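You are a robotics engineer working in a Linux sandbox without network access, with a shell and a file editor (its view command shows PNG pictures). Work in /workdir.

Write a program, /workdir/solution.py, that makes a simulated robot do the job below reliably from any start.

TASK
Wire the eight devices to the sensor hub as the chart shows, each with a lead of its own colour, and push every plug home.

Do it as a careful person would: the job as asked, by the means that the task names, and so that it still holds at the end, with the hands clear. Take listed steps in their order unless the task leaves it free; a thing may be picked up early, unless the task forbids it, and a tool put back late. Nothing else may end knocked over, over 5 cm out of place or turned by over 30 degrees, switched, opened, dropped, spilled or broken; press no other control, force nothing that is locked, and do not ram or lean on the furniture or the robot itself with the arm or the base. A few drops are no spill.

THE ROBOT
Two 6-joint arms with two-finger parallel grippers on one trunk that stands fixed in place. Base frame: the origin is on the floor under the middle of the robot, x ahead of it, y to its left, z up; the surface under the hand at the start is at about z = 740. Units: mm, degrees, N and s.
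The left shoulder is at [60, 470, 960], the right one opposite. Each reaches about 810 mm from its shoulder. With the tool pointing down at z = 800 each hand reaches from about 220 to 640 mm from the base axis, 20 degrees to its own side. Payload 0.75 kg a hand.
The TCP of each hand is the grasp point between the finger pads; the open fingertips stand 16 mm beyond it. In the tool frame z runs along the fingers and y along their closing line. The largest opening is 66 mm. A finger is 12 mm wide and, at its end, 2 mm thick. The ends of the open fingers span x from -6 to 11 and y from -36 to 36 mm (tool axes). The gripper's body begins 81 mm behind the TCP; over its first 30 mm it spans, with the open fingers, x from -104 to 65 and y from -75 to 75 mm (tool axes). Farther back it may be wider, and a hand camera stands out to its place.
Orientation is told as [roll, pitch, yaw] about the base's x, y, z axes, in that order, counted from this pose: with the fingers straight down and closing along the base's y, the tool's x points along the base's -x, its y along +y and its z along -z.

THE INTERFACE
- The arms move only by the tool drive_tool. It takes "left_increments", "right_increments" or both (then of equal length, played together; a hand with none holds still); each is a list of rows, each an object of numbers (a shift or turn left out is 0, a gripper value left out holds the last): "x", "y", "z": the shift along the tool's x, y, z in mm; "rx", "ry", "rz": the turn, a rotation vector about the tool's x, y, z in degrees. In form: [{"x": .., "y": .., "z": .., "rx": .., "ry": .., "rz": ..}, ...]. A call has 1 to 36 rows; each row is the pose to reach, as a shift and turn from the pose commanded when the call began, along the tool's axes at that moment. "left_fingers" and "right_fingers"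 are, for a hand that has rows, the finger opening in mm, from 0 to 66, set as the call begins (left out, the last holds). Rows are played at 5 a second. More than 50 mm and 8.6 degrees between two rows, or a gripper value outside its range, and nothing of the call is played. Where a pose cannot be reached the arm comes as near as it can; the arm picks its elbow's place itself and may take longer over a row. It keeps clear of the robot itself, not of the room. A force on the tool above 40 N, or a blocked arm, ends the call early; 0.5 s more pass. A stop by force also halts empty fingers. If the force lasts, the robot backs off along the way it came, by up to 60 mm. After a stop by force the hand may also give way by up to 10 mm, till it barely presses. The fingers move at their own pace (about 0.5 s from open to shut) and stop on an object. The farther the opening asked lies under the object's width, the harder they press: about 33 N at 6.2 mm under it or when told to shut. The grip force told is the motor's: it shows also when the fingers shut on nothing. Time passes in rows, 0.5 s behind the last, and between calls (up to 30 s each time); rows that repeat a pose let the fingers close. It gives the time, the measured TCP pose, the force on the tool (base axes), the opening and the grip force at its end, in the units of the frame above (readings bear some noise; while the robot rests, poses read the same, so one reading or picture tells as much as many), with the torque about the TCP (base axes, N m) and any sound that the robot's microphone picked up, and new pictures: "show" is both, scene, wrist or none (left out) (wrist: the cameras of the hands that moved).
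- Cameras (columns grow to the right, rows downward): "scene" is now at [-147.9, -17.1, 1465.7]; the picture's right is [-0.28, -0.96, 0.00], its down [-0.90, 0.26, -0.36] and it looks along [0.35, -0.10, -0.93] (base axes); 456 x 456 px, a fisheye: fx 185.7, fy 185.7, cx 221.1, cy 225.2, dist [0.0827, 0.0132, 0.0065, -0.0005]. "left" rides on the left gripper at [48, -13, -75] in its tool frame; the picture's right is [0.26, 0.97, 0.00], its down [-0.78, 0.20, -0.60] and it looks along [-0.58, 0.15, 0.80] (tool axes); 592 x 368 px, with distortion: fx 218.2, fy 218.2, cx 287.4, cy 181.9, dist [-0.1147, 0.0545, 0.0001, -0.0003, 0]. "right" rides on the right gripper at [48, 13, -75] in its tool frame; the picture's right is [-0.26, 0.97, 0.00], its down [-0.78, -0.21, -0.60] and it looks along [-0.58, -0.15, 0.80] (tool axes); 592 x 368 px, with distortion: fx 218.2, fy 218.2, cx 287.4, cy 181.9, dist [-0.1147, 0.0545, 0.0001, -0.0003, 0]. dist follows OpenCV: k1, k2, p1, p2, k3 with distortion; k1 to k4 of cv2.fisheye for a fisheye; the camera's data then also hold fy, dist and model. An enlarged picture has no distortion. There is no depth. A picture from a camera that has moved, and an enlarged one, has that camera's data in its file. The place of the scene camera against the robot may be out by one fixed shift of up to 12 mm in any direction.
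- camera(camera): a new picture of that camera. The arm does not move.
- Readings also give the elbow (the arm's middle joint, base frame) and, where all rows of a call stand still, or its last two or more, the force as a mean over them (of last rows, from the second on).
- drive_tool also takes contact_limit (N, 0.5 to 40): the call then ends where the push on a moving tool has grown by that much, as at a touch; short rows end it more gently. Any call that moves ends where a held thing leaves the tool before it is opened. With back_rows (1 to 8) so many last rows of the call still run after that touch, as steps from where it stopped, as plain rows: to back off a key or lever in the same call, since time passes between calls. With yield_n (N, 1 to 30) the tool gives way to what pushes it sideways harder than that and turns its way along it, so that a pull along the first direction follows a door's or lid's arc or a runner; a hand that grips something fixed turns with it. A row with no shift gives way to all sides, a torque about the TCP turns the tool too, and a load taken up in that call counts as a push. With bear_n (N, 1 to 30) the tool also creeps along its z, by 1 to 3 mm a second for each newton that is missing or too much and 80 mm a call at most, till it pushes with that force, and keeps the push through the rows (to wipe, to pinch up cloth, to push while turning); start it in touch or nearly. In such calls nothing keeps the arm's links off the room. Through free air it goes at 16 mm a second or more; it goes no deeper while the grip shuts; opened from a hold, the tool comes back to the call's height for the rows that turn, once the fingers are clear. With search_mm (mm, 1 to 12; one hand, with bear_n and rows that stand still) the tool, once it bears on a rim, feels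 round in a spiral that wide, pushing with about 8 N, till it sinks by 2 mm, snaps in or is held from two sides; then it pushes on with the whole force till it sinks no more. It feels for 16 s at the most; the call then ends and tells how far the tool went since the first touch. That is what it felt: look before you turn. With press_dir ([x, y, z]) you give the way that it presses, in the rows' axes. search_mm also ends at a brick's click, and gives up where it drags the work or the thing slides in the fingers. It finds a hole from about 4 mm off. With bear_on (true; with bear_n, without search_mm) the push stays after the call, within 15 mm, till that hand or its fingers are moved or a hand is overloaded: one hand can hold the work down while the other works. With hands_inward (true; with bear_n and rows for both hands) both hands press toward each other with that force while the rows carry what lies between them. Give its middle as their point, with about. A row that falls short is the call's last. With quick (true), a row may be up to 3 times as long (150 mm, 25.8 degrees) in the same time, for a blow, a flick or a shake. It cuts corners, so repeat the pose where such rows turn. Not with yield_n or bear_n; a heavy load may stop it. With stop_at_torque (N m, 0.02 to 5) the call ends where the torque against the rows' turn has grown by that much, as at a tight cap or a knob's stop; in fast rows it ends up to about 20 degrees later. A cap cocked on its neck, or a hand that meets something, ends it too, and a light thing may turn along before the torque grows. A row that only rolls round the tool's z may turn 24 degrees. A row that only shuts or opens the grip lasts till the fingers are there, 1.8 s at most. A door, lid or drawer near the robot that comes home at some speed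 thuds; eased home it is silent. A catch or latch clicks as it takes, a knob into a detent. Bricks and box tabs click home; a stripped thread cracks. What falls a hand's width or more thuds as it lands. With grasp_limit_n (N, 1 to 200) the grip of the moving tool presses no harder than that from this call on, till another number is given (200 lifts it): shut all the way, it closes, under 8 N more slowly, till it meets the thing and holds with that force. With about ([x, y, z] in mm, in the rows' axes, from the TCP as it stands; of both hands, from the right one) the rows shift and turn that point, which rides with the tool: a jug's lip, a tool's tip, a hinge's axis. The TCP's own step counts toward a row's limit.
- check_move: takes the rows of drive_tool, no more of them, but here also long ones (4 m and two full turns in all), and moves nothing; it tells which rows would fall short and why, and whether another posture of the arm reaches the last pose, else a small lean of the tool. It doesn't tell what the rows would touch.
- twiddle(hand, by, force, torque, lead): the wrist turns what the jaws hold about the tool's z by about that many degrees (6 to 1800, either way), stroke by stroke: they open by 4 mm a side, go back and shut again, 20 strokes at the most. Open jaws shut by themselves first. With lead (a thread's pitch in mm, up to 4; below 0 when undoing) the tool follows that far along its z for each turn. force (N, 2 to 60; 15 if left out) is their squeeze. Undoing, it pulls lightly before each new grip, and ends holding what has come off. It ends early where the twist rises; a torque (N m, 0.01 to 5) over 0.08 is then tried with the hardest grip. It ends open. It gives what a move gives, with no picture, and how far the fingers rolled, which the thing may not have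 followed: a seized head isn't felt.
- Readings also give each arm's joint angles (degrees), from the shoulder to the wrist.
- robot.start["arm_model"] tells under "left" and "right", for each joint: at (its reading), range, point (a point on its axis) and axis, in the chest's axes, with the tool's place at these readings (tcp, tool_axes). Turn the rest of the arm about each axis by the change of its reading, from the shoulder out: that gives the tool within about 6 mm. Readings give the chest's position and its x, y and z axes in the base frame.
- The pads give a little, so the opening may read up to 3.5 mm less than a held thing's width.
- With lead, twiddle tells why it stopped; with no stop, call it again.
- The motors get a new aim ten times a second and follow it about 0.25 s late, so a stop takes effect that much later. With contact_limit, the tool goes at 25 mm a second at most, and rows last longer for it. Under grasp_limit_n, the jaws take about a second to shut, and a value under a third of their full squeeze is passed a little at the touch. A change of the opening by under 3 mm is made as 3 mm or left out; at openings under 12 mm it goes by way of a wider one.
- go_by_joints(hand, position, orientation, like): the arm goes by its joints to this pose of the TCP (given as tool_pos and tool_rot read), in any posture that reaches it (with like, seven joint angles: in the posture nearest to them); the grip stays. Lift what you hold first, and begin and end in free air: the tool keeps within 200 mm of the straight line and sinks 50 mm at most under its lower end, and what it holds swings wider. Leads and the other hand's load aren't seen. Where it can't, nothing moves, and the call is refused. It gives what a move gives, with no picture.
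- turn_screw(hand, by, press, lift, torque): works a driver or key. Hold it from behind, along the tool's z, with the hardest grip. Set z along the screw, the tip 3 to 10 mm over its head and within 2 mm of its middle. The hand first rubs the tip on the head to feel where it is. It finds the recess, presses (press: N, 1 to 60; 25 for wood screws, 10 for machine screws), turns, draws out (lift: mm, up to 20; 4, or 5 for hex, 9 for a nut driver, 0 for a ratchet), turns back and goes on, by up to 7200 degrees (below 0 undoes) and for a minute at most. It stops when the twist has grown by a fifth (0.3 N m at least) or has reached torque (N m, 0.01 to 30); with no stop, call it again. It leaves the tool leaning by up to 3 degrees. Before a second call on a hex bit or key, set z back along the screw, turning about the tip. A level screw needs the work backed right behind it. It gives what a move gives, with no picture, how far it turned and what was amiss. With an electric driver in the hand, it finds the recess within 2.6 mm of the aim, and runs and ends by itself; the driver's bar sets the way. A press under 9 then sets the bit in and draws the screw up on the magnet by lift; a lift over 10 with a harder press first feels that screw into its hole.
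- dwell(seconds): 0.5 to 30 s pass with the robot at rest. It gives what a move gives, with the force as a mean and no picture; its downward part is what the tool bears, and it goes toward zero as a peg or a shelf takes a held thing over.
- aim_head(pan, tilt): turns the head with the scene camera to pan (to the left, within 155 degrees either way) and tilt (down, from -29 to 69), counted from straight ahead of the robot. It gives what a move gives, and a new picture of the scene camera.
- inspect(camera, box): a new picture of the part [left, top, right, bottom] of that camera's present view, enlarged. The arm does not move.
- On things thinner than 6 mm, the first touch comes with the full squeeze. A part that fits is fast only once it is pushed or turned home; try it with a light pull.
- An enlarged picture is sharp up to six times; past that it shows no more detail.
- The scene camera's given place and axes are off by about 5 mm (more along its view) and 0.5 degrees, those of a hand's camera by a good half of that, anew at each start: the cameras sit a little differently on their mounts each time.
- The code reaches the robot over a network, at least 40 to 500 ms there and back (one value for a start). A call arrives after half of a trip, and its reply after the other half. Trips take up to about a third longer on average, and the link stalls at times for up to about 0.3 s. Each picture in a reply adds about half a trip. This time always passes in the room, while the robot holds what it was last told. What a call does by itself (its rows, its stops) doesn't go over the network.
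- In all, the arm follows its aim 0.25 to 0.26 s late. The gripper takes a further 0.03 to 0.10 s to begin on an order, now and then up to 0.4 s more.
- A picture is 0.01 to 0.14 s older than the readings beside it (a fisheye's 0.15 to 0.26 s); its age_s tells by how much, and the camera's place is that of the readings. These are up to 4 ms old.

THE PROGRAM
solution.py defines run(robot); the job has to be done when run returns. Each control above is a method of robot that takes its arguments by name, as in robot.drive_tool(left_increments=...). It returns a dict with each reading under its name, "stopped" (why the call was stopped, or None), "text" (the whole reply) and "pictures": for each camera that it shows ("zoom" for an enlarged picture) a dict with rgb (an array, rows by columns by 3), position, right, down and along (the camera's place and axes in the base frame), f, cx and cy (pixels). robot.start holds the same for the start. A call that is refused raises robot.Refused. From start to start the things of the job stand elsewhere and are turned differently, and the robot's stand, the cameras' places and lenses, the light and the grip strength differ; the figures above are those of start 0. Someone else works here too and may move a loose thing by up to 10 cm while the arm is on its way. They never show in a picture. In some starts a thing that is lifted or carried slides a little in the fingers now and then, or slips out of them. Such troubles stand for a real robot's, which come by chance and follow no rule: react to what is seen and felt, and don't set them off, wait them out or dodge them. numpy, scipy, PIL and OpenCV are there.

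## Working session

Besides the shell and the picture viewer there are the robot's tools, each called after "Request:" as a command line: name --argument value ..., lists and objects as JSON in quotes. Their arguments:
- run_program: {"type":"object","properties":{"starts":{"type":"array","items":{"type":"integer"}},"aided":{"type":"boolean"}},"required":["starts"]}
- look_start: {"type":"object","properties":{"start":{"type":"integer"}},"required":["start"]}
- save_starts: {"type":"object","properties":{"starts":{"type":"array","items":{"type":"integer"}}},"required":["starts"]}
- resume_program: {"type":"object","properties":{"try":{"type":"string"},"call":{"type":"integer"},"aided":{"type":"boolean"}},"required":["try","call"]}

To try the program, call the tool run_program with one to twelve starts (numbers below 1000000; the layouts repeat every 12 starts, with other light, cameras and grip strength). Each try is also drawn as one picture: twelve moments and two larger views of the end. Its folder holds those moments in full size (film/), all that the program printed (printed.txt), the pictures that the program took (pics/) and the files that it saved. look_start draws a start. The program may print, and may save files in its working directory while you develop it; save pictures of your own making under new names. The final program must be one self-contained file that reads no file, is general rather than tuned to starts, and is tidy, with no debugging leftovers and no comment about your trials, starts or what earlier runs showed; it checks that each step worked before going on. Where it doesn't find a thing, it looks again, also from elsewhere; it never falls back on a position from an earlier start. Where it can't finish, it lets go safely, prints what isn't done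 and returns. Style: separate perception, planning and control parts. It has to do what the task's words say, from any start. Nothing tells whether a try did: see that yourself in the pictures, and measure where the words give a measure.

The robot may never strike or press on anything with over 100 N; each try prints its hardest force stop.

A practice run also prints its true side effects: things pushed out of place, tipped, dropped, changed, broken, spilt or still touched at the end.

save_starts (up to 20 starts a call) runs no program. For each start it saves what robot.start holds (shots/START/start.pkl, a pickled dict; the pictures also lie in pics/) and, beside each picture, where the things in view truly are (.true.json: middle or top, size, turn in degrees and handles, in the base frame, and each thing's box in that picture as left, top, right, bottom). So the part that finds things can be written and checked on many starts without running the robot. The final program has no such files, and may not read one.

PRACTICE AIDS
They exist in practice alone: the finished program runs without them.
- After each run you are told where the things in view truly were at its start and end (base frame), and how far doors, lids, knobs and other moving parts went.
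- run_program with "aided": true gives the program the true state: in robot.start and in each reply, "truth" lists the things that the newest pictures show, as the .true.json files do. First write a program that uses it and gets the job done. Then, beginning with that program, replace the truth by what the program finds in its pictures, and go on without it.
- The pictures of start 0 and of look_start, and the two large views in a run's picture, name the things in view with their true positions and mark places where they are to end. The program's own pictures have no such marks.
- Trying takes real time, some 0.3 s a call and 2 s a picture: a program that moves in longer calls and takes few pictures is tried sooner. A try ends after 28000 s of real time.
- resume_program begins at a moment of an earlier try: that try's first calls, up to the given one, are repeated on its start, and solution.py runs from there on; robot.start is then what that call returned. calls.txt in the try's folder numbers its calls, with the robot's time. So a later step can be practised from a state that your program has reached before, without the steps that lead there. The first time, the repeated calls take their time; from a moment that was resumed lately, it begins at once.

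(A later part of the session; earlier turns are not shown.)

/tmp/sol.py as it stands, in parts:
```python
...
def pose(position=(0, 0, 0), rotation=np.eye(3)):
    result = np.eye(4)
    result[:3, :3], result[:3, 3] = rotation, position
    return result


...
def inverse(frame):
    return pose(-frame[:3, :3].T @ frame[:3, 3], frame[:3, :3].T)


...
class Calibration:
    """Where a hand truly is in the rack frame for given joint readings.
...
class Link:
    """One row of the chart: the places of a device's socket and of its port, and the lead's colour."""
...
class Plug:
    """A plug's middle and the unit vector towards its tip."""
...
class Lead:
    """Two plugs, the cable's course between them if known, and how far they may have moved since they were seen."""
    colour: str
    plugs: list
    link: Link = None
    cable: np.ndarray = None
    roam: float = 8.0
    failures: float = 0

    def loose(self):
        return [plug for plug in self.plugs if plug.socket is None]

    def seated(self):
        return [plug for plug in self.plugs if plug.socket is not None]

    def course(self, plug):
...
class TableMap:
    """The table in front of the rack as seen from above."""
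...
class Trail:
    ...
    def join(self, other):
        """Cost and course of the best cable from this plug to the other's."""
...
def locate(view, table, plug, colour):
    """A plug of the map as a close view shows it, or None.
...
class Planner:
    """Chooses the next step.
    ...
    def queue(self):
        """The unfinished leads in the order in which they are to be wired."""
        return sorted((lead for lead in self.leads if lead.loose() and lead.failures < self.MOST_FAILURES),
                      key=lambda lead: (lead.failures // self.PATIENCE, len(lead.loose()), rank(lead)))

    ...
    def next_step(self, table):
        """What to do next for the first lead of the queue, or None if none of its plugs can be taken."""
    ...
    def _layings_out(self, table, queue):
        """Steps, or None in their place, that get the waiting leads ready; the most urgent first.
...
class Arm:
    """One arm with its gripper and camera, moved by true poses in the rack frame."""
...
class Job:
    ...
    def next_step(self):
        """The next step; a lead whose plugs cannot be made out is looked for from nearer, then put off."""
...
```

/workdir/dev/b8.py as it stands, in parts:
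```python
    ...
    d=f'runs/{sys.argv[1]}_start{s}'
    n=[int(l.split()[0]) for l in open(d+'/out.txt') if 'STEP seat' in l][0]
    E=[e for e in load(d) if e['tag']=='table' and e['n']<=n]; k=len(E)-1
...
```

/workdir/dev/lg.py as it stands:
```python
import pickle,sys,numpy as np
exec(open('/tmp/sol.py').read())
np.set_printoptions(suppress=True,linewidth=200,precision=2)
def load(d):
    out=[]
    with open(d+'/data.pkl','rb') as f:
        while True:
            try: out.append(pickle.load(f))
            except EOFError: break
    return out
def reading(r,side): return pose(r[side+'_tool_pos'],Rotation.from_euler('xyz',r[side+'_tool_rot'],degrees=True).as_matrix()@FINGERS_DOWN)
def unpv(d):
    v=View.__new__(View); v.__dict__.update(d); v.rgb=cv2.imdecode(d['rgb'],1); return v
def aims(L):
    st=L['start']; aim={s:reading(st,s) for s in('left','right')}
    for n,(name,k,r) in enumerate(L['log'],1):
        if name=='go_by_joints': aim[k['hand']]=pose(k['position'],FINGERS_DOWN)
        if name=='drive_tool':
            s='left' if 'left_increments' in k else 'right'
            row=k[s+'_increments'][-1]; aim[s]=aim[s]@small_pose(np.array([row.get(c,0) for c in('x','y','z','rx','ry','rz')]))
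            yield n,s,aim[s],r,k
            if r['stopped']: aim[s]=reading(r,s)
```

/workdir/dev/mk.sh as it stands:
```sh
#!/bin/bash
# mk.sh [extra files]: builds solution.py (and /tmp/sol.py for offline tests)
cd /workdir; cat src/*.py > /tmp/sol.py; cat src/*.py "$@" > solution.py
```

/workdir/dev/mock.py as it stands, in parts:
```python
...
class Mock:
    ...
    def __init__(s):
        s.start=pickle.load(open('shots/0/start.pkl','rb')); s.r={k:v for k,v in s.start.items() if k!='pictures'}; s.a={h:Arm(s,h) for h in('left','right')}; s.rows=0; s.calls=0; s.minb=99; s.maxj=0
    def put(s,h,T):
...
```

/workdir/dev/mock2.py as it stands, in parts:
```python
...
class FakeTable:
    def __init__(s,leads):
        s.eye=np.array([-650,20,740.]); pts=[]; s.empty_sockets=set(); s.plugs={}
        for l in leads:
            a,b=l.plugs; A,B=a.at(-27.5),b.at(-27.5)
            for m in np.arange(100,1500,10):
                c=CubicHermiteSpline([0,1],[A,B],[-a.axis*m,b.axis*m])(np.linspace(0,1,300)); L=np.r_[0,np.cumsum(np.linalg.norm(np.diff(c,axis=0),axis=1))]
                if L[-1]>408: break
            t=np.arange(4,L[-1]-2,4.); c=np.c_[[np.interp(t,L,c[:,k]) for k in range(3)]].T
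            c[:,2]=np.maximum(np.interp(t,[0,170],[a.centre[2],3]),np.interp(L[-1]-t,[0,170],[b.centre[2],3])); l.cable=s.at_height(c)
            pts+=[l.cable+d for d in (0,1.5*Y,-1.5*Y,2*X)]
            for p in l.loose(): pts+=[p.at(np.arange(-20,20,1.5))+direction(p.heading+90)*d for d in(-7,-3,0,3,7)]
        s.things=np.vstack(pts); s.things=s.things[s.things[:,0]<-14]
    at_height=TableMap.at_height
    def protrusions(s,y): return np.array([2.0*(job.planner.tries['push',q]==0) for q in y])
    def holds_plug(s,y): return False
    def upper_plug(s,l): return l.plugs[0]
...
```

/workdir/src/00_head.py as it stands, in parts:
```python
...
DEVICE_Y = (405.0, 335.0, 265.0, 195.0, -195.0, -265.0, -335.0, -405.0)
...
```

```bash
cd /workdir && sed -i 's/    at_height=TableMap.at_height/    at_height=TableMap.at_height; tipped=TableMap.tipped/' dev/mock2.py && timeout 500 python dev/mock2.py 0 2 2>&1 | tail -20; cat dev/h1.py dev/h3.py
```

```text
layout 0
drag377>-103,429@178 L0/0/0 h0 c0 b21; drag377>-103,429@178 L0/0/0 h0 c0 b21; drag377>-103,429@178 L0/0/0 h0 c0 b21; lay377>-150,452@0 L10/0/0 h0 c1 b29; lay333>-140,412@0 L10/0/0 h0 c0 b32; drag281>-101,344@178 L0/0/0 h0 c0 b25; drag281>-101,344@178 L0/0/0 h0 c0 b25; drag281>-101,344@178 L0/0/0 h0 c0 b25; lay281>-130,368@0 L10/0/0 h0 c0 b35; lay236>-110,324@0 L10/0/0 h0 c0 b39; drag164>-128,268@161 L10/0/0 h0 c1 b23; drag164>-128,268@161 L10/0/0 h0 c1 b23; drag164>-128,268@161 L10/0/0 h0 c1 b23; lay164>-120,280@0 L10/0/0 h0 c2 b43; lay119>-130,236@0 L10/0/0 h0 c1 b45; lay-388>-140,-452@0 R10/0/0 h0 c0 b18; drag-452>-137,-454@151 R0/0/0 h0 c2 b14; drag-452>-137,-454@151 R0/0/0 h0 c2 b14; drag-452>-137,-454@151 R0/0/0 h0 c2 b14; lay-344>-150,-408@0 R10/0/0 h0 c1 b17; lay-278>-100,-368@0 R10/0/0 h0 c0 b24; lay-238>-110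,-324@0 R10/0/0 h0 c0 b24; drag-169>-99,-260@177 R0/0/0 h0 c0 b26; drag-169>-99,-260@177 R0/0/0 h0 c0 b26; drag-169>-99,-260@177 R0/0/0 h0 c0 b26; lay-169>-120,-280@0 R18/0/0 h0 c0 b30; lay-124>-110,-240@0 R10/0/0 h0 c0 b39; seat195 L25/0/0 h0 c0 b35; seat126 L32/0/0 h0 c1 b37; seat-195 R25/0/0 h0 c0 b27; seat54 R25/0/35 h0 c2 b12; seat-126 R25/0/0 h0 c0 b35; seat-265 R25/0/0 h0 c0 b20; seat-18 L28/0/35 h0 c5 b15; seat265 L25/0/0 h0 c0 b27; seat-54 R16/0/16 h0 c2 b15; seat-335 R22/8/0 h0 c2 b16; seat18 L25/0/35 h0 c2 b12; seat335 L25/0/0 h0 c0 b20; seat-90 R22/8/0 h0 c3 b14; seat-405 R22/8/0 h0 c3 b12; seat90 L25/0/16 h0 c0 b28; seat405 L25/0/0 h0 c0 b14; push-265 R25/0/0 h0 c0 b23; push-126 R25/0/0 h0 c0 b37; push265 L25/0/0 h0 c0 b30; push-18 R25/0/16 h0 c0 b31; push-90 R25/0/0 h0 c0 b42; push-405 R25/0/8 h0 c0 b15; push90 L25/0/16 h0 c0 b32; push405 L25/0/0 h0 c0 b18; push195 L25/0/0 h0 c0 b38; push126 L25/0/8 h0 c0 b37; push-195 R25/0/0 h0 c0 b29; push54 L25/0/23 h0 c1 b27; push18 R25/0/23 h0 c1 b27; push335 L25/0/0 h0 c0 b23; push-54 R25/0/8 h0 c0 b37; push-335 R25/0/0 h0 c0 b18; 8 of 8 devices are wired.
3965 888 29s

layout 1
drag420>-100,431@178 L0/0/0 h0 c0 b21; drag420>-100,431@178 L0/0/0 h0 c0 b21; drag420>-100,431@178 L0/0/0 h0 c0 b21; lay420>-80,452@0 L26/0/0 h0 c2 b17; lay375>-60,408@0 L26/0/0 h0 c2 b21; drag318>-119,349@170 L0/0/0 h0 c0 b23; drag318>-119,349@170 L0/0/0 h0 c0 b23; drag318>-119,349@170 L0/0/0 h0 c0 b23; lay318>-90,364@0 L10/0/0 h0 c3 b29; lay275>-110,320@0 L10/0/0 h0 c1 b34; drag207>-97,260@177 L0/0/0 h0 c0 b30; drag207>-97,260@177 L0/0/0 h0 c0 b30; drag207>-97,260@177 L0/0/0 h0 c0 b30; lay207>-80,280@0 L26/0/0 h0 c1 b27; lay161>-80,240@0 L26/0/0 h0 c2 b32; drag-421>-101,-430@179 R0/0/0 h0 c0 b21; drag-421>-101,-430@179 R0/0/0 h0 c0 b21; drag-421>-101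,-430@179 R0/0/0 h0 c0 b21; lay-421>-70,-452@22 R18/0/0 h0 c3 b16; lay-376>-60,-412@0 R26/0/0 h0 c3 b14; drag-278>-103,-343@178 R0/0/0 h0 c0 b23; drag-278>-103,-343@178 R0/0/0 h0 c0 b23; drag-278>-103,-343@178 R0/0/0 h0 c0 b23; lay-278>-100,-360@0 R18/0/0 h0 c2 b30; lay-235>-100,-320@0 R26/0/0 h0 c1 b33; drag-184>-124,-281@137 R0/0/0 h0 c3 b28; drag-184>-124,-281@137 R0/0/0 h0 c3 b28; drag-184>-124,-281@137 R0/0/0 h0 c3 b28; lay-184>-100,-280@0 R10/0/0 h1 c3 b39; lay-163>-110,-236@0 R10/0/0 h0 c2 b43; drag-50>-92,-68@179 R0/0/0 h0 c0 b44; drag-50>-92,-68@179 R0/0/0 h0 c0 b44; drag-50>-92,-68@179 R0/0/0 h0 c0 b44; seat195 L25/0/0 h0 c0 b33; seat126 L25/0/0 h0 c0 b41; seat-195 R25/0/0 h0 c0 b30; seat54 R28/8/35 h0 c6 b13; seat-126 R25/0/0 h0 c0 b38; seat-265 R25/0/0 h0 c0 b23; seat-18 L28/0/35 h0 c3 b12; seat265 L25/0/0 h0 c0 b25; seat-54 R25/0/16 h0 c0 b26; seat-335 R25/8/0 h0 c2 b17; seat18 L25/0/29 h0 c2 b17; seat335 L25/0/0 h0 c0 b19; seat-90 R22/0/8 h0 c0 b17; seat-405 R25/0/0 h0 c1 b12; seat90 L25/0/8 h0 c0 b22; seat405 L25/0/0 h0 c0 b13; push265 L25/0/0 h0 c0 b28; push-18 R25/0/23 h0 c1 b26; push-90 R25/0/8 h0 c0 b36; push-405 R25/0/0 h0 c0 b16; push405 L25/0/0 h0 c0 b17; push90 L25/0/8 h0 c0 b39; push-265 R25/0/0 h0 c0 b26; push-126 R25/0/0 h0 c0 b41; push-54 R25/0/16 h0 c0 b30; push-335 R25/0/0 h0 c0 b20; push18 L25/0/29 h0 c2 b21; push335 L25/0/0 h0 c0 b22; push-195 R25/0/0 h0 c0 b33; push54 L28/0/16 h0 c1 b31; push126 L25/0/0 h0 c0 b44; push195 L25/0/0 h0 c0 b35; 8 of 8 devices are wired.
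4340 972 40s
# builds the data set of close looks at lying plugs, with truth
exec(open('dev/lg.py').read())
import glob
O=np.array([545.5,-30,740])
def true_plugs(t):
    out=[]
    for a in t or []:
        if 'plug' in a['name']:
            h,p=a['yaw']+90,90-a.get('tilt',90)
            out.append((a['name'].split()[0],np.array(a['centre'])-O,h,p))
    return out
if __name__=='__main__':
  D=[]
  for d in sorted(glob.glob('runs/024_start*')):
    E=load(d); eye=None; steps={int(l.split()[0]):l for l in open(d+'/out.txt') if 'STEP' in l}; last=-1
    for e in E:
        if e['tag']=='table' and len(e['views'])==3: eye=e['views'][0]['pose'][:3,3]; T=[p for t in e['truth'] for p in true_plugs(t)]
        if e['tag']=='fit' and e['spread'][0]==2.5 and e['n']!=last:
            last=e['n']; l=steps[max(n for n in steps if n<e['n'])].split()
            colour='yellow' if l[4] in '1368' else 'grey'
            c=[p for p in true_plugs(e['truth'])+T if p[0]==colour and np.linalg.norm(p[1]-e['guess'][0])<25]
            D.append(dict(id=d[-2:]+':%d'%e['n'],view=e['view'],guess=e['guess'],eye=eye,colour=colour,truth=min(c,key=lambda p:np.linalg.norm(p[1]-e['guess'][0])) if c else None))
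  pickle.dump(D,open('/tmp/close.pkl','wb')); print(len(D),sum(d['truth'] is None for d in D))
  for d in D:
    if d['truth'] is not None and (abs(d['truth'][3])>3 or d['truth'][1][2]>9): print(d['id'],'%.0f/%d'%(d['truth'][1][2],d['truth'][3]),end='  ')
import pickle,numpy as np
np.set_printoptions(suppress=True,linewidth=200,precision=2)
D=pickle.load(open('/tmp/close.pkl','rb')); O=pickle.load(open('/tmp/close_out.pkl','rb'))
flat=[]
for d,(R,_) in zip(D,O):
    t=d['truth']; k=R[:,0].argmax()
    if t is not None and abs(t[3])<=3 and t[1][2]<=9 and np.linalg.norm(t[1]-d['guess'][0])<10:
        flat.append((R[:2,0].max(),R[2,0],R[3:,0].max()))
        if k>=3 or R[:2,0].max()<0.6: print('flat',d['id'],R[:,0],'z %.1f p %.0f'%(R[k,3],R[k,5]))
    elif t is not None: print('ODD ',d['id'],R[:,0],'true z%.0f p%d'%(t[1][2],t[3]),'got z%.1f p%.0f'%(R[k,3],R[k,5]),'err',R[k,1:3]-t[1][:2],'h %.0f'%((R[k,4]-t[2]+90)%180-90),int(R[k,6]))
    elif k>=3 or R[:2,0].max()<0.65: print('?   ',d['id'],R[:,0],'z %.1f p %.0f'%(R[k,3],R[k,5]),int(R[k,6]))
flat=np.array(flat); print(len(flat),np.percentile(flat[:,0],(1,5,50)),np.percentile(flat[:,2]-flat[:,0],(50,95,99,100)))
```

```bash
cd /workdir && cat > dev/state.py <<'EOF'
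exec(open('dev/lg.py').read())
def planner_for(E):
    L=[e for e in E if e['tag']=='log'][0]
    class R: start=pickle.load(open('shots/0/start.pkl','rb'))
    arms=[Arm(R,s) for s in('left','right')]
    for a in arms: a.calibration=Calibration(a.kinematics,inverse(pose((545.5,-30,740))),a.calibration.given_mount)
    return arms
def state(E,n):
    T=[e for e in E if e['tag']=='table' and e['n']<=n and len(e['views'])==3][-1]; Ls=[e for e in E if e['tag']=='leads' and e['n']<=n][-1]['leads']
    leads=[Lead(l['colour'],[Plug(*p) for p in l['plugs']],Link(*l['link'],l['colour']),l['cable'],l['roam'],l['failures']) for l in Ls]
    return TableMap([unpv(v) for v in T['views']]),leads
def ps(p): return '(%.0f,%.0f,%.0f h%.0f p%.0f s%.2f)'%(*p.centre,p.heading,p.pitch,p.score) if p.socket is None else '[%d]'%p.socket
def ss(s):
    if not s: return 'None'
    g=s.grip; return ' '.join(map(str,(s.action,DEVICE_Y.index(s.lead.link.device)+1,g.arm.side,ps(s.plug),'->',s.socket if s.place is None else ps(s.place),'spot %.0f draw %.0f l%d r%d/%d hz %.1f c%.1f'%(g.overhang,g.draw,g.lean,g.roll,g.socket_roll,g.hazard,g.cost))))
EOF
cat > dev/k2.py <<'EOF'
exec(open('dev/state.py').read())
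import multiprocessing as mp
D=pickle.load(open('/tmp/close.pkl','rb')); O=pickle.load(open('/tmp/close_out.pkl','rb'))
C=[d for d,(R,_) in zip(D,O) if R[:,0].argmax()>=3 and R[:,0].max()>0.58]
def work(s):
    E=load('runs/024_start'+s); arms=planner_for(E); out=[]
    for d in C:
        if d['id'][:2]!=s: continue
        n=int(d['id'][3:]); T,leads=state(E,n); g=Plug(*d['guess'][:2])
        lead,plug=min(((l,p) for l in leads for p in l.loose()),key=lambda e:np.linalg.norm(e[1].centre-g.centre))
        seen=locate(unpv(d['view']),T,plug,lead.colour); t=d['truth']
        line='%s %s seen %s true %s'%(d['id'],ps(plug),seen and ps(seen),t and 'z%.0f p%.0f'%(t[1][2],t[3]))
        if seen and seen.propped:
            plug.centre,plug.axis=seen.centre,seen.axis
            for l in leads: l.failures=0 if l is lead else 12
            line+='\n      '+ss(Planner(arms,leads).next_step(T))
        out.append(line)
    return '\n'.join(out)
with mp.Pool(2) as p:
    for r in p.imap(work,sorted({d['id'][:2] for d in C})): print(r)
EOF
timeout 560 python dev/k2.py
```

```text
42:1362 (-189,230,7 h50 p-0 s0.85) seen None true z7 p-1
43:841 (-66,383,7 h91 p-0 s0.79) seen (-75,379,13 h80 p20 s0.65) true z13 p19
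      seat 1 left (-75,379,13 h80 p20 s0.79) -> 405.0 spot 0 draw 0 l25 r-8/0 hz 0.0 c1.8
43:850 (-66,383,7 h91 p-0 s0.71) seen (-74,378,13 h80 p20 s0.68) true z13 p19
      seat 1 left (-74,378,13 h80 p20 s0.71) -> 405.0 spot 0 draw 0 l25 r-8/0 hz 0.0 c1.8
43:868 (-96,404,7 h102 p-0 s0.77) seen (-104,401,13 h93 p18 s0.75) true z12 p17
      seat 1 left (-104,401,13 h93 p18 s0.77) -> 405.0 spot 0 draw 0 l25 r0/0 hz 0.0 c0.0
43:877 (-96,404,7 h101 p-0 s0.69) seen (-104,401,14 h92 p18 s0.72) true z12 p17
      seat 1 left (-104,401,14 h92 p18 s0.69) -> 405.0 spot 0 draw 0 l25 r0/0 hz 0.0 c0.0
43:947 (-88,401,7 h100 p-0 s0.82) seen (-96,400,12 h90 p16 s0.76) true z12 p16
      seat 1 left (-96,400,12 h90 p16 s0.82) -> 405.0 spot 0 draw 0 l25 r0/0 hz 0.0 c0.0
43:956 (-88,401,7 h100 p-0 s0.75) seen (-96,400,12 h90 p16 s0.73) true z12 p16
      seat 1 left (-96,400,12 h90 p16 s0.75) -> 405.0 spot 0 draw 0 l25 r0/0 hz 0.0 c0.0
43:965 (-88,401,7 h100 p-0 s0.66) seen (-96,400,10 h89 p15 s0.68) true z12 p16
      seat 1 left (-96,400,10 h89 p15 s0.66) -> 405.0 spot 0 draw 34 l25 r0/0 hz 11.0 c11.9
43:983 (-122,412,7 h110 p-0 s0.84) seen (-128,409,11 h100 p14 s0.71) true z11 p14
      seat 1 left (-128,409,11 h100 p14 s0.84) -> 405.0 spot 0 draw 0 l25 r0/0 hz 0.0 c0.0
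43:998 (-118,406,7 h109 p-0 s0.83) seen (-125,406,11 h99 p13 s0.72) true z11 p13
      seat 1 left (-125,406,11 h99 p13 s0.83) -> 405.0 spot 0 draw 0 l25 r0/0 hz 0.0 c0.0
43:1007 (-118,406,7 h109 p-0 s0.75) seen (-125,405,11 h99 p13 s0.74) true z11 p13
      seat 1 left (-125,405,11 h99 p13 s0.75) -> 405.0 spot 0 draw 0 l25 r0/0 hz 0.0 c0.0
43:1016 (-118,407,7 h109 p-0 s0.67) seen (-125,405,11 h100 p13 s0.72) true z11 p13
      seat 1 left (-125,405,11 h100 p13 s0.67) -> 405.0 spot 0 draw 0 l25 r0/0 hz 0.0 c0.0
43:1025 (-118,407,7 h109 p-0 s0.58) seen (-125,405,10 h99 p13 s0.69) true z11 p13
      seat 1 left (-125,405,10 h99 p13 s0.58) -> 405.0 spot 0 draw 0 l25 r0/0 hz 0.0 c0.0
43:1043 (-87,396,7 h99 p-0 s0.67) seen (-94,397,12 h86 p17 s0.73) true z12 p16
      seat 1 left (-94,397,12 h86 p17 s0.67) -> 405.0 spot 0 draw 0 l25 r0/0 hz 0.0 c0.0
43:1052 (-87,396,7 h99 p-0 s0.59) seen (-94,398,11 h86 p17 s0.72) true z12 p16
      seat 1 left (-94,398,11 h86 p17 s0.59) -> 405.0 spot 0 draw 0 l25 r0/0 hz 0.0 c0.0
45:737 (-108,-295,7 h-80 p-0 s0.70) seen (-116,-288,11 h-76 p16 s0.71) true None
      seat 7 right (-116,-288,11 h-76 p16 s0.70) -> -335.0 spot 0 draw 0 l25 r0/0 hz 0.0 c0.0
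45:978 (-152,-348,7 h-90 p-0 s0.76) seen (-157,-343,11 h-86 p14 s0.73) true None
      seat 7 right (-157,-343,11 h-86 p14 s0.76) -> -335.0 spot 0 draw 0 l25 r0/0 hz 0.0 c0.0
45:987 (-152,-348,7 h-90 p-0 s0.69) seen (-157,-343,10 h-86 p13 s0.74) true None
      seat 7 right (-157,-343,10 h-86 p13 s0.69) -> -335.0 spot 0 draw 0 l25 r0/0 hz 0.0 c0.0
45:1006 (-68,-324,7 h-70 p-0 s0.74) seen (-73,-318,15 h-57 p20 s0.77) true None
      seat 7 right (-73,-318,15 h-57 p20 s0.74) -> -335.0 spot 0 draw 0 l25 r0/0 hz 0.0 c0.0
45:1027 (-64,-322,7 h-70 p-0 s0.74) seen (-72,-315,15 h-57 p22 s0.75) true None
      seat 7 right (-72,-315,15 h-57 p22 s0.74) -> -335.0 spot 0 draw 0 l25 r0/0 hz 0.0 c0.0
45:1036 (-64,-322,7 h-70 p-0 s0.66) seen (-72,-315,15 h-58 p22 s0.70) true None
      seat 7 right (-72,-315,15 h-58 p22 s0.66) -> -335.0 spot 0 draw 0 l25 r0/0 hz 0.0 c0.0
45:1072 (-64,-322,7 h-70 p-0 s0.59) seen (-72,-315,15 h-58 p22 s0.71) true None
      seat 7 right (-72,-315,15 h-58 p22 s0.59) -> -335.0 spot 0 draw 0 l25 r0/0 hz 0.0 c0.0
45:1091 (-58,-337,7 h-70 p-0 s0.74) seen (-67,-330,15 h-60 p21 s0.72) true None
      seat 7 right (-67,-330,15 h-60 p21 s0.74) -> -335.0 spot 0 draw 0 l25 r8/0 hz 0.0 c1.8
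45:1100 (-58,-337,7 h-70 p-0 s0.66) seen (-67,-330,14 h-60 p21 s0.71) true None
      seat 7 right (-67,-330,14 h-60 p21 s0.66) -> -335.0 spot 0 draw 0 l25 r8/0 hz 0.0 c1.8
45:1109 (-58,-337,7 h-70 p-0 s0.58) seen (-67,-330,14 h-60 p21 s0.70) true None
      seat 7 right (-67,-330,14 h-60 p21 s0.58) -> -335.0 spot 0 draw 0 l25 r8/0 hz 0.0 c1.8
45:1144 (-110,-348,7 h-80 p-0 s0.58) seen (-114,-344,11 h-70 p16 s0.63) true None
      seat 7 right (-114,-344,11 h-70 p16 s0.58) -> -335.0 spot 0 draw 34 l25 r0/0 hz 12.0 c12.9
47:439 (-94,-193,7 h-61 p-0 s0.76) seen (-100,-191,12 h-57 p14 s0.71) true z11 p13
      seat 5 right (-100,-191,12 h-57 p14 s0.76) -> -195.0 spot 0 draw 0 l25 r0/0 hz 0.0 c0.0
47:461 (-100,-184,7 h-70 p-0 s0.75) seen (-104,-185,13 h-61 p15 s0.70) true z12 p15
      seat 5 right (-104,-185,13 h-61 p15 s0.75) -> -195.0 spot 0 draw 0 l25 r0/0 hz 0.0 c0.0
47:483 (-93,-181,7 h-70 p-0 s0.70) seen (-98,-176,13 h-58 p17 s0.73) true z12 p16
      seat 5 right (-98,-176,13 h-58 p17 s0.70) -> -195.0 spot 0 draw 0 l25 r0/0 hz 0.0 c0.0
47:505 (-87,-178,7 h-60 p-0 s0.71) seen (-95,-175,12 h-56 p16 s0.68) true z12 p17
      seat 5 right (-95,-175,12 h-56 p16 s0.71) -> -195.0 spot 0 draw 0 l25 r0/0 hz 0.0 c0.0
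47:841 (-94,-192,7 h-71 p-0 s0.55) seen (-102,-187,13 h-65 p19 s0.62) true z12 p17
      seat 5 right (-102,-187,13 h-65 p19 s0.55) -> -195.0 spot 0 draw 0 l25 r0/0 hz 8.0 c8.0
47:892 (-42,-97,7 h39 p-0 s0.70) seen (-52,-95,14 h31 p21 s0.73) true None
      seat 8 right (-52,-95,14 h31 p21 s0.70) -> -90.0 spot 0 draw 0 l25 r0/0 hz 0.2 c0.2
47:943 (-44,-97,7 h40 p-0 s0.63) seen (-52,-94,13 h31 p21 s0.70) true None
      seat 8 right (-52,-94,13 h31 p21 s0.63) -> -90.0 spot 0 draw 0 l25 r0/0 hz 0.1 c0.1
47:962 (-76,-439,7 h-70 p-0 s0.71) seen (-81,-432,14 h-59 p18 s0.72) true None
      seat 8 right (-81,-432,14 h-59 p18 s0.71) -> -90.0 spot 0 draw 0 l25 r0/0 hz 0.0 c0.0
47:983 (-84,-442,7 h-80 p-0 s0.75) seen (-89,-435,11 h-68 p17 s0.69) true None
      seat 8 right (-89,-435,11 h-68 p17 s0.75) -> -90.0 spot 0 draw 0 l25 r0/0 hz 0.0 c0.0
47:1004 (-87,-442,7 h-90 p-0 s0.78) seen (-91,-438,14 h-78 p18 s0.69) true None
      seat 8 right (-91,-438,14 h-78 p18 s0.78) -> -90.0 spot 0 draw 0 l25 r0/0 hz 0.0 c0.0
47:1025 (-87,-442,7 h-99 p-0 s0.78) seen (-93,-441,10 h-85 p16 s0.70) true None
      lay 8 right (-93,-441,10 h-85 p16 s0.78) -> (-120,-440,7 h-50 p0 s1.00) spot 11 draw 0 l10 r0/0 hz 0.0 c5.7
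47:1044 (-93,-434,7 h-81 p-0 s0.70) seen (-99,-430,10 h-74 p16 s0.73) true None
      seat 8 right (-99,-430,10 h-74 p16 s0.70) -> -90.0 spot 0 draw 0 l25 r0/0 hz 0.0 c0.0
47:1062 (-111,-438,7 h-90 p-0 s0.83) seen (-115,-437,12 h-85 p11 s0.71) true None
      seat 8 right (-115,-437,12 h-85 p11 s0.83) -> -90.0 spot 0 draw 0 l25 r0/0 hz 1.1 c1.1
47:1134 (-106,-434,7 h-100 p-0 s0.82) seen (-112,-434,11 h-91 p14 s0.71) true None
      seat 8 right (-112,-434,11 h-91 p14 s0.82) -> -90.0 spot 0 draw 0 l25 r0/0 hz 0.0 c0.0
47:1155 (-102,-432,7 h-108 p-0 s0.79) seen (-108,-431,12 h-95 p17 s0.72) true None
      seat 8 right (-108,-431,12 h-95 p17 s0.79) -> -90.0 spot 0 draw 0 l25 r0/0 hz 0.0 c0.0
47:1164 (-102,-432,7 h-108 p-0 s0.70) seen (-108,-431,12 h-95 p17 s0.72) true None
      seat 8 right (-108,-431,12 h-95 p17 s0.70) -> -90.0 spot 0 draw 0 l25 r0/0 hz 0.0 c0.0
47:1173 (-102,-432,7 h-108 p-0 s0.62) seen (-108,-430,13 h-95 p17 s0.72) true None
      lay 8 right (-108,-430,13 h-95 p17 s0.62) -> (-140,-440,7 h-50 p0 s1.00) spot 11 draw 0 l10 r0/0 hz 0.0 c5.1
50:723 (-72,348,7 h89 p-0 s0.73) seen (-78,346,12 h76 p17 s0.78) true z12 p17
      drag 2 left (-130,372,7 h60 p-0 s0.85) -> (-118,212,7 h-7 p-0 s1.00) spot 174 draw 0 l0 r0/0 hz 0.0 c0.0
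50:732 (-72,348,7 h90 p-0 s0.65) seen (-79,346,12 h75 p17 s0.78) true z12 p17
      drag 2 left (-130,372,7 h60 p-0 s0.85) -> (-118,211,7 h-7 p-0 s1.00) spot 174 draw 0 l0 r0/0 hz 0.0 c0.0
50:741 (-72,348,7 h89 p-0 s0.57) seen (-78,346,11 h76 p17 s0.70) true z12 p17
      drag 2 left (-130,372,7 h60 p-0 s0.85) -> (-118,220,7 h-4 p-0 s1.00) spot 174 draw 0 l0 r0/0 hz 0.0 c0.0
53:732 (-99,-256,7 h101 p-0 s0.79) seen (-110,-254,19 h83 p29 s0.63) true z17 p29
      seat 7 right (-110,-254,19 h83 p29 s0.79) -> -54.0 spot 0 draw 0 l16 r0/16 hz 0.0 c1.5
53:741 (-99,-256,7 h101 p-0 s0.71) seen (-111,-253,19 h83 p30 s0.64) true z17 p29
      seat 7 right (-111,-253,19 h83 p30 s0.71) -> -54.0 spot 0 draw 0 l19 r0/16 hz 0.0 c0.8
```

```bash
cd /workdir && cat > dev/k3.py <<'EOF'
exec(open('dev/state.py').read())
import multiprocessing as mp,time
def work(s):
    d='runs/024_start%d'%s; E=load(d); arms=planner_for(E)
    n=[int(l.split()[0]) for l in open(d+'/out.txt') if 'STEP seat' in l][0]
    T,leads=state(E,n); P=Planner(arms,leads); t=time.time()
    out=['%d:'%s]+['   '+ss(x) for x in P._layings_out(T,P.queue())]
    return '\n'.join(out)+'  %.0fs'%(time.time()-t)
with mp.Pool(2) as p:
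    for r in p.imap(work,range(42,54)): print(r.replace(',7 h',' h').replace(' p-0','').replace(' p0','').replace(' s1.00',''))
EOF
timeout 560 python dev/k3.py
```

```text
42:
   drag 1 left (-100,426 h-0 s0.87) -> (-103,450 h0) spot 175 draw 0 l0 r0/0 hz 0.0 c0.0
   lay 1 left (-100,426 h-0 s0.87) -> (-100,452 h8) spot 0 draw 0 l10 r0/0 hz 0.0 c0.3
   drag 3 left (-96,281 h8 s0.82) -> (-103,280 h-0) spot 175 draw 0 l0 r0/0 hz 0.0 c0.0
   drag 4 left (-178,71 h-41 s0.84) -> (-149,109 h-9) spot 143 draw 0 l0 r0/0 hz 0.0 c2.0
   drag 2 left (-105,323 h-0 s0.86) -> (-107,331 h4) spot 175 draw 0 l0 r0/0 hz 0.0 c0.0
   lay 8 right (-99,-428 h-9 s0.81) -> (-100,-452 h-5) spot 0 draw 0 l10 r0/0 hz 0.0 c0.2
   lay 7 right (-81,-272 h10 s0.80) -> (-80,-324 h-7) spot 0 draw 0 l18 r0/0 hz 0.0 c0.6
   drag 6 right (-102,-134 h-0 s0.84) -> (-102,-277 h-1) spot 175 draw 0 l0 r0/0 hz 0.0 c0.0
   lay 6 right (-102,-134 h-0 s0.84) -> (-130,-240 h-30) spot 0 draw 0 l10 r0/0 hz 0.0 c4.2
   lay 6 right (-104,-112 h-1 s0.82) -> (-150,-236 h-40) spot 0 draw 0 l10 r0/0 hz 0.0 c0.8  4s
43:
   drag 3 left (-112,278 h19 s0.81) -> (-107,297 h8) spot 175 draw 0 l0 r0/0 hz 0.0 c0.0
   drag 4 left (-118,59 h-32 s0.78) -> (-111,96 h-16) spot 174 draw 0 l0 r0/0 hz 0.0 c0.0
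   lay 8 right (-104,-430 h-1 s0.80) -> (-100,-452 h-8) spot 0 draw 0 l10 r0/0 hz 0.4 c0.7
   lay 7 right (-98,-340 h0 s0.79) -> (-100,-368 h-9) spot 0 draw 0 l10 r0/0 hz 0.0 c0.2
   None
   drag 6 right (-124,-160 h-10 s0.84) -> (-124,-271 h1) spot 167 draw 0 l0 r0/0 hz 0.0 c0.5
   lay 6 right (-124,-160 h-10 s0.84) -> (-140,-268 h-36) spot 0 draw 0 l10 r0/0 hz 0.0 c2.5
   lay 6 right (-122,-114 h-9 s0.84) -> (-150,-236 h-38) spot 0 draw 0 l10 r0/0 hz 0.0 c1.3  4s
44:
   drag 3 left (-114,282 h10 s0.90) -> (-111,285 h-0) spot 175 draw 0 l0 r0/0 hz 0.0 c0.0
   drag 4 left (-130,102 h-20 s0.87) -> (-125,146 h2) spot 167 draw 0 l0 r0/0 hz 0.0 c0.5
   lay 8 right (-96,-420 h8 s0.75) -> (-90,-452 h-0) spot 0 draw 0 l10 r0/0 hz 1.4 c1.8
   drag 6 right (-102,-127 h10 s0.83) -> (-103,-248 h11) spot 175 draw 0 l0 r0/0 hz 0.0 c0.0
   lay 6 right (-102,-127 h10 s0.83) -> (-130,-276 h-34) spot 0 draw 0 l10 r0/0 hz 0.0 c0.9
   lay 6 right (-104,-98 h0 s0.83) -> (-140,-236 h-35) spot 0 draw 0 l10 r0/0 hz 0.0 c0.5  3s
45:
   drag 1 left (-123,449 h12 s0.81) -> (-119,466 h3) spot 168 draw 0 l0 r0/0 hz 0.0 c0.5
   drag 4 left (-122,158 h-11 s0.85) -> (-124,160 h6) spot 167 draw 0 l0 r0/0 hz 0.0 c0.5
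   drag 3 left (-132,274 h-1 s0.86) -> (-131,300 h13) spot 159 draw 0 l0 r0/0 hz 0.0 c2.5
   drag 2 left (-99,323 h-1 s0.80) -> (-109,328 h5) spot 175 draw 0 l0 r0/0 hz 0.0 c0.0
   lay 8 right (-114,-433 h-1 s0.87) -> (-110,-452 h-8) spot 0 draw 0 l10 r0/0 hz 0.0 c0.3
   lay 7 right (-106,-343 h-8 s0.74) -> (-110,-368 h-10) spot 0 draw 0 l10 r0/0 hz 0.0 c0.2
   drag 6 right (-100,-186 h10 s0.81) -> (-99,-269 h1) spot 175 draw 0 l0 r0/0 hz 0.0 c0.0
   lay 6 right (-100,-186 h10 s0.81) -> (-100,-280 h-16) spot 0 draw 0 l10 r0/0 hz 0.0 c0.4
   lay 6 right (-102,-166 h8 s0.78) -> (-110,-240 h-15) spot 0 draw 0 l10 r0/0 hz 0.0 c0.4  4s
46:
   lay 1 left (-110,425 h2 s0.79) -> (-110,452 h13) spot 0 draw 0 l10 r0/0 hz 0.0 c0.3
   lay 7 right (-94,-326 h13 s0.71) -> (-90,-368 h5) spot 0 draw 0 l10 r0/0 hz 0.0 c0.6
   None
   drag 6 right (-105,-148 h-0 s0.79) -> (-106,-259 h2) spot 175 draw 0 l0 r0/0 hz 0.0 c0.0
   lay 6 right (-105,-148 h-0 s0.79) -> (-140,-272 h-34) spot 0 draw 0 l10 r0/0 hz 0.0 c1.2
   lay 6 right (-102,-127 h-1 s0.80) -> (-140,-240 h-35) spot 0 draw 0 l10 r0/0 hz 0.0 c0.4  2s
47:
   drag 3 left (-81,278 h0 s0.89) -> (-102,286 h0) spot 175 draw 0 l0 r0/0 hz 0.0 c0.0
   drag 2 left (-117,312 h-32 s0.83) -> (-109,314 h-4) spot 174 draw 0 l0 r0/0 hz 0.0 c0.0
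   drag 1 left (-111,490 h1 s0.74) -> (-114,420 h-8) spot 175 draw 0 l0 r0/0 hz 0.0 c1.5
   lay 1 left (-104,473 h9 s0.76) -> (-100,416 h-11) spot 22 draw 0 l10 r0/0 hz 0.3 c2.8
   lay 1 left (-111,490 h1 s0.74) -> (-100,436 h-13) spot 0 draw 0 l10 r0/0 hz 1.8 c4.2
   lay 8 right (-90,-438 h-1 s0.81) -> (-90,-456 h-8) spot 0 draw 0 l10 r0/0 hz 0.0 c0.6
   lay 8 right (-88,-382 h1 s0.85) -> (-90,-408 h-6) spot 0 draw 0 l10 r0/0 hz 0.0 c0.5
   lay 7 right (-102,-343 h2 s0.74) -> (-110,-356 h-6) spot 0 draw 0 l10 r0/0 hz 0.0 c2.1
   drag 6 right (-114,-80 h11 s0.84) -> (-115,-254 h13) spot 143 draw 0 l0 r0/0 hz 0.0 c2.0
   lay 6 right (-114,-80 h11 s0.84) -> (-130,-280 h-43) spot 0 draw 0 l10 r0/0 hz 0.0 c1.9
   lay 6 right (-114,-58 h0 s0.76) -> (-150,-236 h-44) spot 0 draw 0 l10 r0/0 hz 0.0 c1.6  4s
48:
   None
   drag 4 left (-118,94 h-29 s0.75) -> (-112,114 h-14) spot 174 draw 0 l0 r0/0 hz 0.0 c0.0
   lay 8 right (-106,-427 h1 s0.86) -> (-100,-452 h-3) spot 0 draw 0 l10 r0/0 hz 0.0 c0.4
   lay 8 right (-116,-388 h-1 s0.87) -> (-100,-400 h1) spot 0 draw 0 l10 r0/0 hz 0.0 c1.6
   lay 7 right (-100,-348 h2 s0.79) -> (-100,-364 h-4) spot 0 draw 0 l10 r0/0 hz 0.0 c0.9
   drag 6 right (-108,-172 h-0 s0.88) -> (-108,-283 h-3) spot 175 draw 0 l0 r0/0 hz 0.0 c0.0
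   lay 6 right (-108,-172 h-0 s0.88) -> (-130,-280 h-30) spot 0 draw 0 l10 r0/0 hz 0.0 c0.4
   lay 6 right (-108,-151 h-7 s0.79) -> (-130,-236 h-28) spot 0 draw 0 l10 r0/0 hz 0.0 c0.3
   drag 5 right (-134,-36 h20 s0.78) -> (-129,-26 h12) spot 159 draw 0 l0 r0/0 hz 0.0 c1.0  3s
49:
   lay 1 left (-108,413 h-10 s0.79) -> (-100,452 h2) spot 0 draw 0 l10 r0/0 hz 1.4 c1.8
   lay 8 right (-98,-438 h-8 s0.79) -> (-100,-456 h-13) spot 0 draw 0 l10 r0/0 hz 0.0 c0.4
   lay 7 right (-98,-308 h-9 s0.82) -> (-100,-324 h-4) spot 0 draw 0 l10 r0/0 hz 0.0 c0.3
   drag 6 right (-130,-184 h-19 s0.84) -> (-126,-294 h-7) spot 159 draw 0 l0 r0/0 hz 0.0 c1.0
   lay 6 right (-130,-184 h-19 s0.84) -> (-130,-268 h-36) spot 0 draw 0 l10 r0/0 hz 1.1 c3.7
   lay 6 right (-134,-162 h-28 s0.76) -> (-150,-236 h-40) spot 0 draw 0 l10 r0/0 hz 0.0 c1.4
   drag 5 right (-94,-50 h10 s0.81) -> (-101,-18 h15) spot 175 draw 0 l0 r0/0 hz 0.0 c0.0  3s
50:
   drag 2 left (-104,394 h11 s0.79) -> (-106,359 h-8) spot 151 draw 0 l0 r0/0 hz 0.0 c1.5
   lay 3 left (-116,257 h-29 s0.85) -> (-110,280 h-17) spot 0 draw 0 l10 r0/0 hz 0.0 c0.3
   drag 3 left (-116,233 h-21 s0.86) -> (-110,208 h-12) spot 159 draw 0 l0 r0/0 hz 0.0 c1.0
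   lay 2 left (-96,350 h9 s0.84) -> (-90,324 h6) spot 0 draw 0 l10 r0/0 hz 0.0 c0.3
   lay 2 left (-104,394 h11 s0.79) -> (-100,376 h9) spot 0 draw 0 l10 r0/0 hz 0.0 c1.0
   lay 7 right (-90,-348 h21 s0.82) -> (-80,-368 h13) spot 0 draw 0 l10 r0/0 hz 0.0 c0.7
   lay 7 right (-110,-302 h20 s0.83) -> (-100,-324 h17) spot 0 draw 0 l10 r0/0 hz 0.0 c0.5
   drag 6 right (-123,-202 h-1 s0.82) -> (-123,-285 h0) spot 168 draw 0 l0 r0/0 hz 0.0 c0.5
   lay 6 right (-123,-202 h-1 s0.82) -> (-140,-272 h-26) spot 0 draw 0 l10 r0/0 hz 0.0 c1.3
   lay 6 right (-117,-168 h-1 s0.88) -> (-130,-240 h-25) spot 0 draw 0 l10 r0/0 hz 0.0 c0.6
   drag 5 right (-116,-43 h18 s0.77) -> (-109,-50 h1) spot 174 draw 0 l0 r0/0 hz 0.0 c0.0
   drag 7 right (-110,-302 h20 s0.83) -> (-115,-350 h-9) spot 174 draw 0 l0 r0/0 hz 0.0 c0.0
   lay 8 right (-105,-454 h-19 s0.86) -> (-100,-412 h-2) spot 0 draw 0 l10 r0/0 hz 0.0 c0.3
   lay 8 right (-111,-486 h-10 s0.86) -> (-90,-420 h4) spot 0 draw 0 l10 r0/0 hz 0.0 c4.1  6s
51:
   lay 3 left (-111,263 h9 s0.81) -> (-110,280 h12) spot 0 draw 0 l10 r0/0 hz 0.0 c0.3
   drag 8 right (-104,-456 h-40 s0.92) -> (-110,-445 h-2) spot 175 draw 0 l0 r0/0 hz 0.0 c0.0
   drag 7 right (-160,-458 h-40 s0.87) -> (-122,-399 h-9) spot 167 draw 0 l0 r0/0 hz 0.0 c0.5
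   lay 7 right (-108,-391 h-27 s0.67) -> (-80,-324 h-9) spot 0 draw 0 l18 r0/0 hz 0.0 c0.7
   lay 7 right (-160,-458 h-40 s0.87) -> (-90,-364 h-12) spot 0 draw 0 l10 r0/0 hz 0.0 c1.2  2s
52:
   drag 1 left (-102,388 h-12 s0.73) -> (-98,477 h13) spot 174 draw 0 l0 r0/0 hz 0.0 c0.0
   lay 1 left (-102,388 h-12 s0.73) -> (-90,468 h7) spot 0 draw 0 l10 r0/0 hz 0.0 c2.0
   None
   drag 2 left (-74,428 h-11 s0.85) -> (-93,483 h7) spot 175 draw 0 l0 r0/0 hz 0.0 c0.0
   drag 3 left (-81,272 h11 s0.85) -> (-103,294 h4) spot 175 draw 0 l0 r0/0 hz 0.0 c0.0
   drag 4 left (-138,72 h-20 s0.87) -> (-129,178 h-2) spot 159 draw 0 l0 r0/0 hz 0.0 c1.0
   drag 2 left (-116,320 h-38 s0.77) -> (-114,285 h-18) spot 174 draw 0 l0 r0/0 hz 0.2 c0.2
   lay 2 left (-74,428 h-11 s0.85) -> (-70,408 h-16) spot 0 draw 0 l18 r0/0 hz 0.0 c5.6
   lay 8 right (-114,-434 h-1 s0.85) -> (-110,-452 h-8) spot 0 draw 0 l10 r0/0 hz 0.0 c0.3
   lay 7 right (-82,-337 h-9 s0.81) -> (-80,-368 h-9) spot 0 draw 0 l10 r0/0 hz 0.0 c0.7
   drag 6 right (-110,-103 h-1 s0.71) -> (-109,-279 h-2) spot 175 draw 0 l0 r0/0 hz 0.0 c0.0
   lay 6 right (-110,-103 h-1 s0.71) -> (-120,-268 h-40) spot 0 draw 0 l10 r0/0 hz 0.9 c3.9
   lay 6 right (-110,-85 h-2 s0.72) -> (-150,-236 h-46) spot 0 draw 0 l10 r0/0 hz 0.9 c2.6
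   drag 5 right (-96,-4 h-0 s0.75) -> (-103,-89 h-9) spot 174 draw 0 l0 r0/0 hz 0.0 c0.0  6s
53:
   lay 8 right (-105,-426 h-9 s0.83) -> (-110,-452 h-9) spot 0 draw 0 l10 r0/0 hz 0.0 c0.3
   drag 7 right (-92,-349 h-2 s0.73) -> (-104,-390 h-5) spot 175 draw 0 l0 r0/0 hz 0.0 c0.0
   lay 7 right (-92,-349 h-2 s0.73) -> (-90,-368 h-11) spot 0 draw 0 l10 r0/0 hz 0.0 c0.5
   lay 6 right (-154,-223 h31 s0.87) -> (-140,-272 h9) spot 0 draw 0 l10 r0/0 hz 0.0 c1.1
   lay 6 right (-168,-170 h31 s0.88) -> (-110,-240 h8) spot 0 draw 0 l10 r0/0 hz 0.0 c1.3
   drag 6 right (-168,-170 h31 s0.88) -> (-153,-215 h3) spot 135 draw 0 l0 r0/0 hz 0.0 c2.5  2s
```

```bash
cd /workdir && sed -i '/^Job.MOST_STEPS=70/d' dev/rec.py && bash dev/mk.sh dev/rec.py && python -c "
import ast;ast.parse(open('solution.py').read())
import sys; sys.path.insert(0,'.'); import solution" && cp -r src dev/src_v6 && df -h . | tail -1
```

```text
/dev/vda        252G  7.6G   74G  10% /
```

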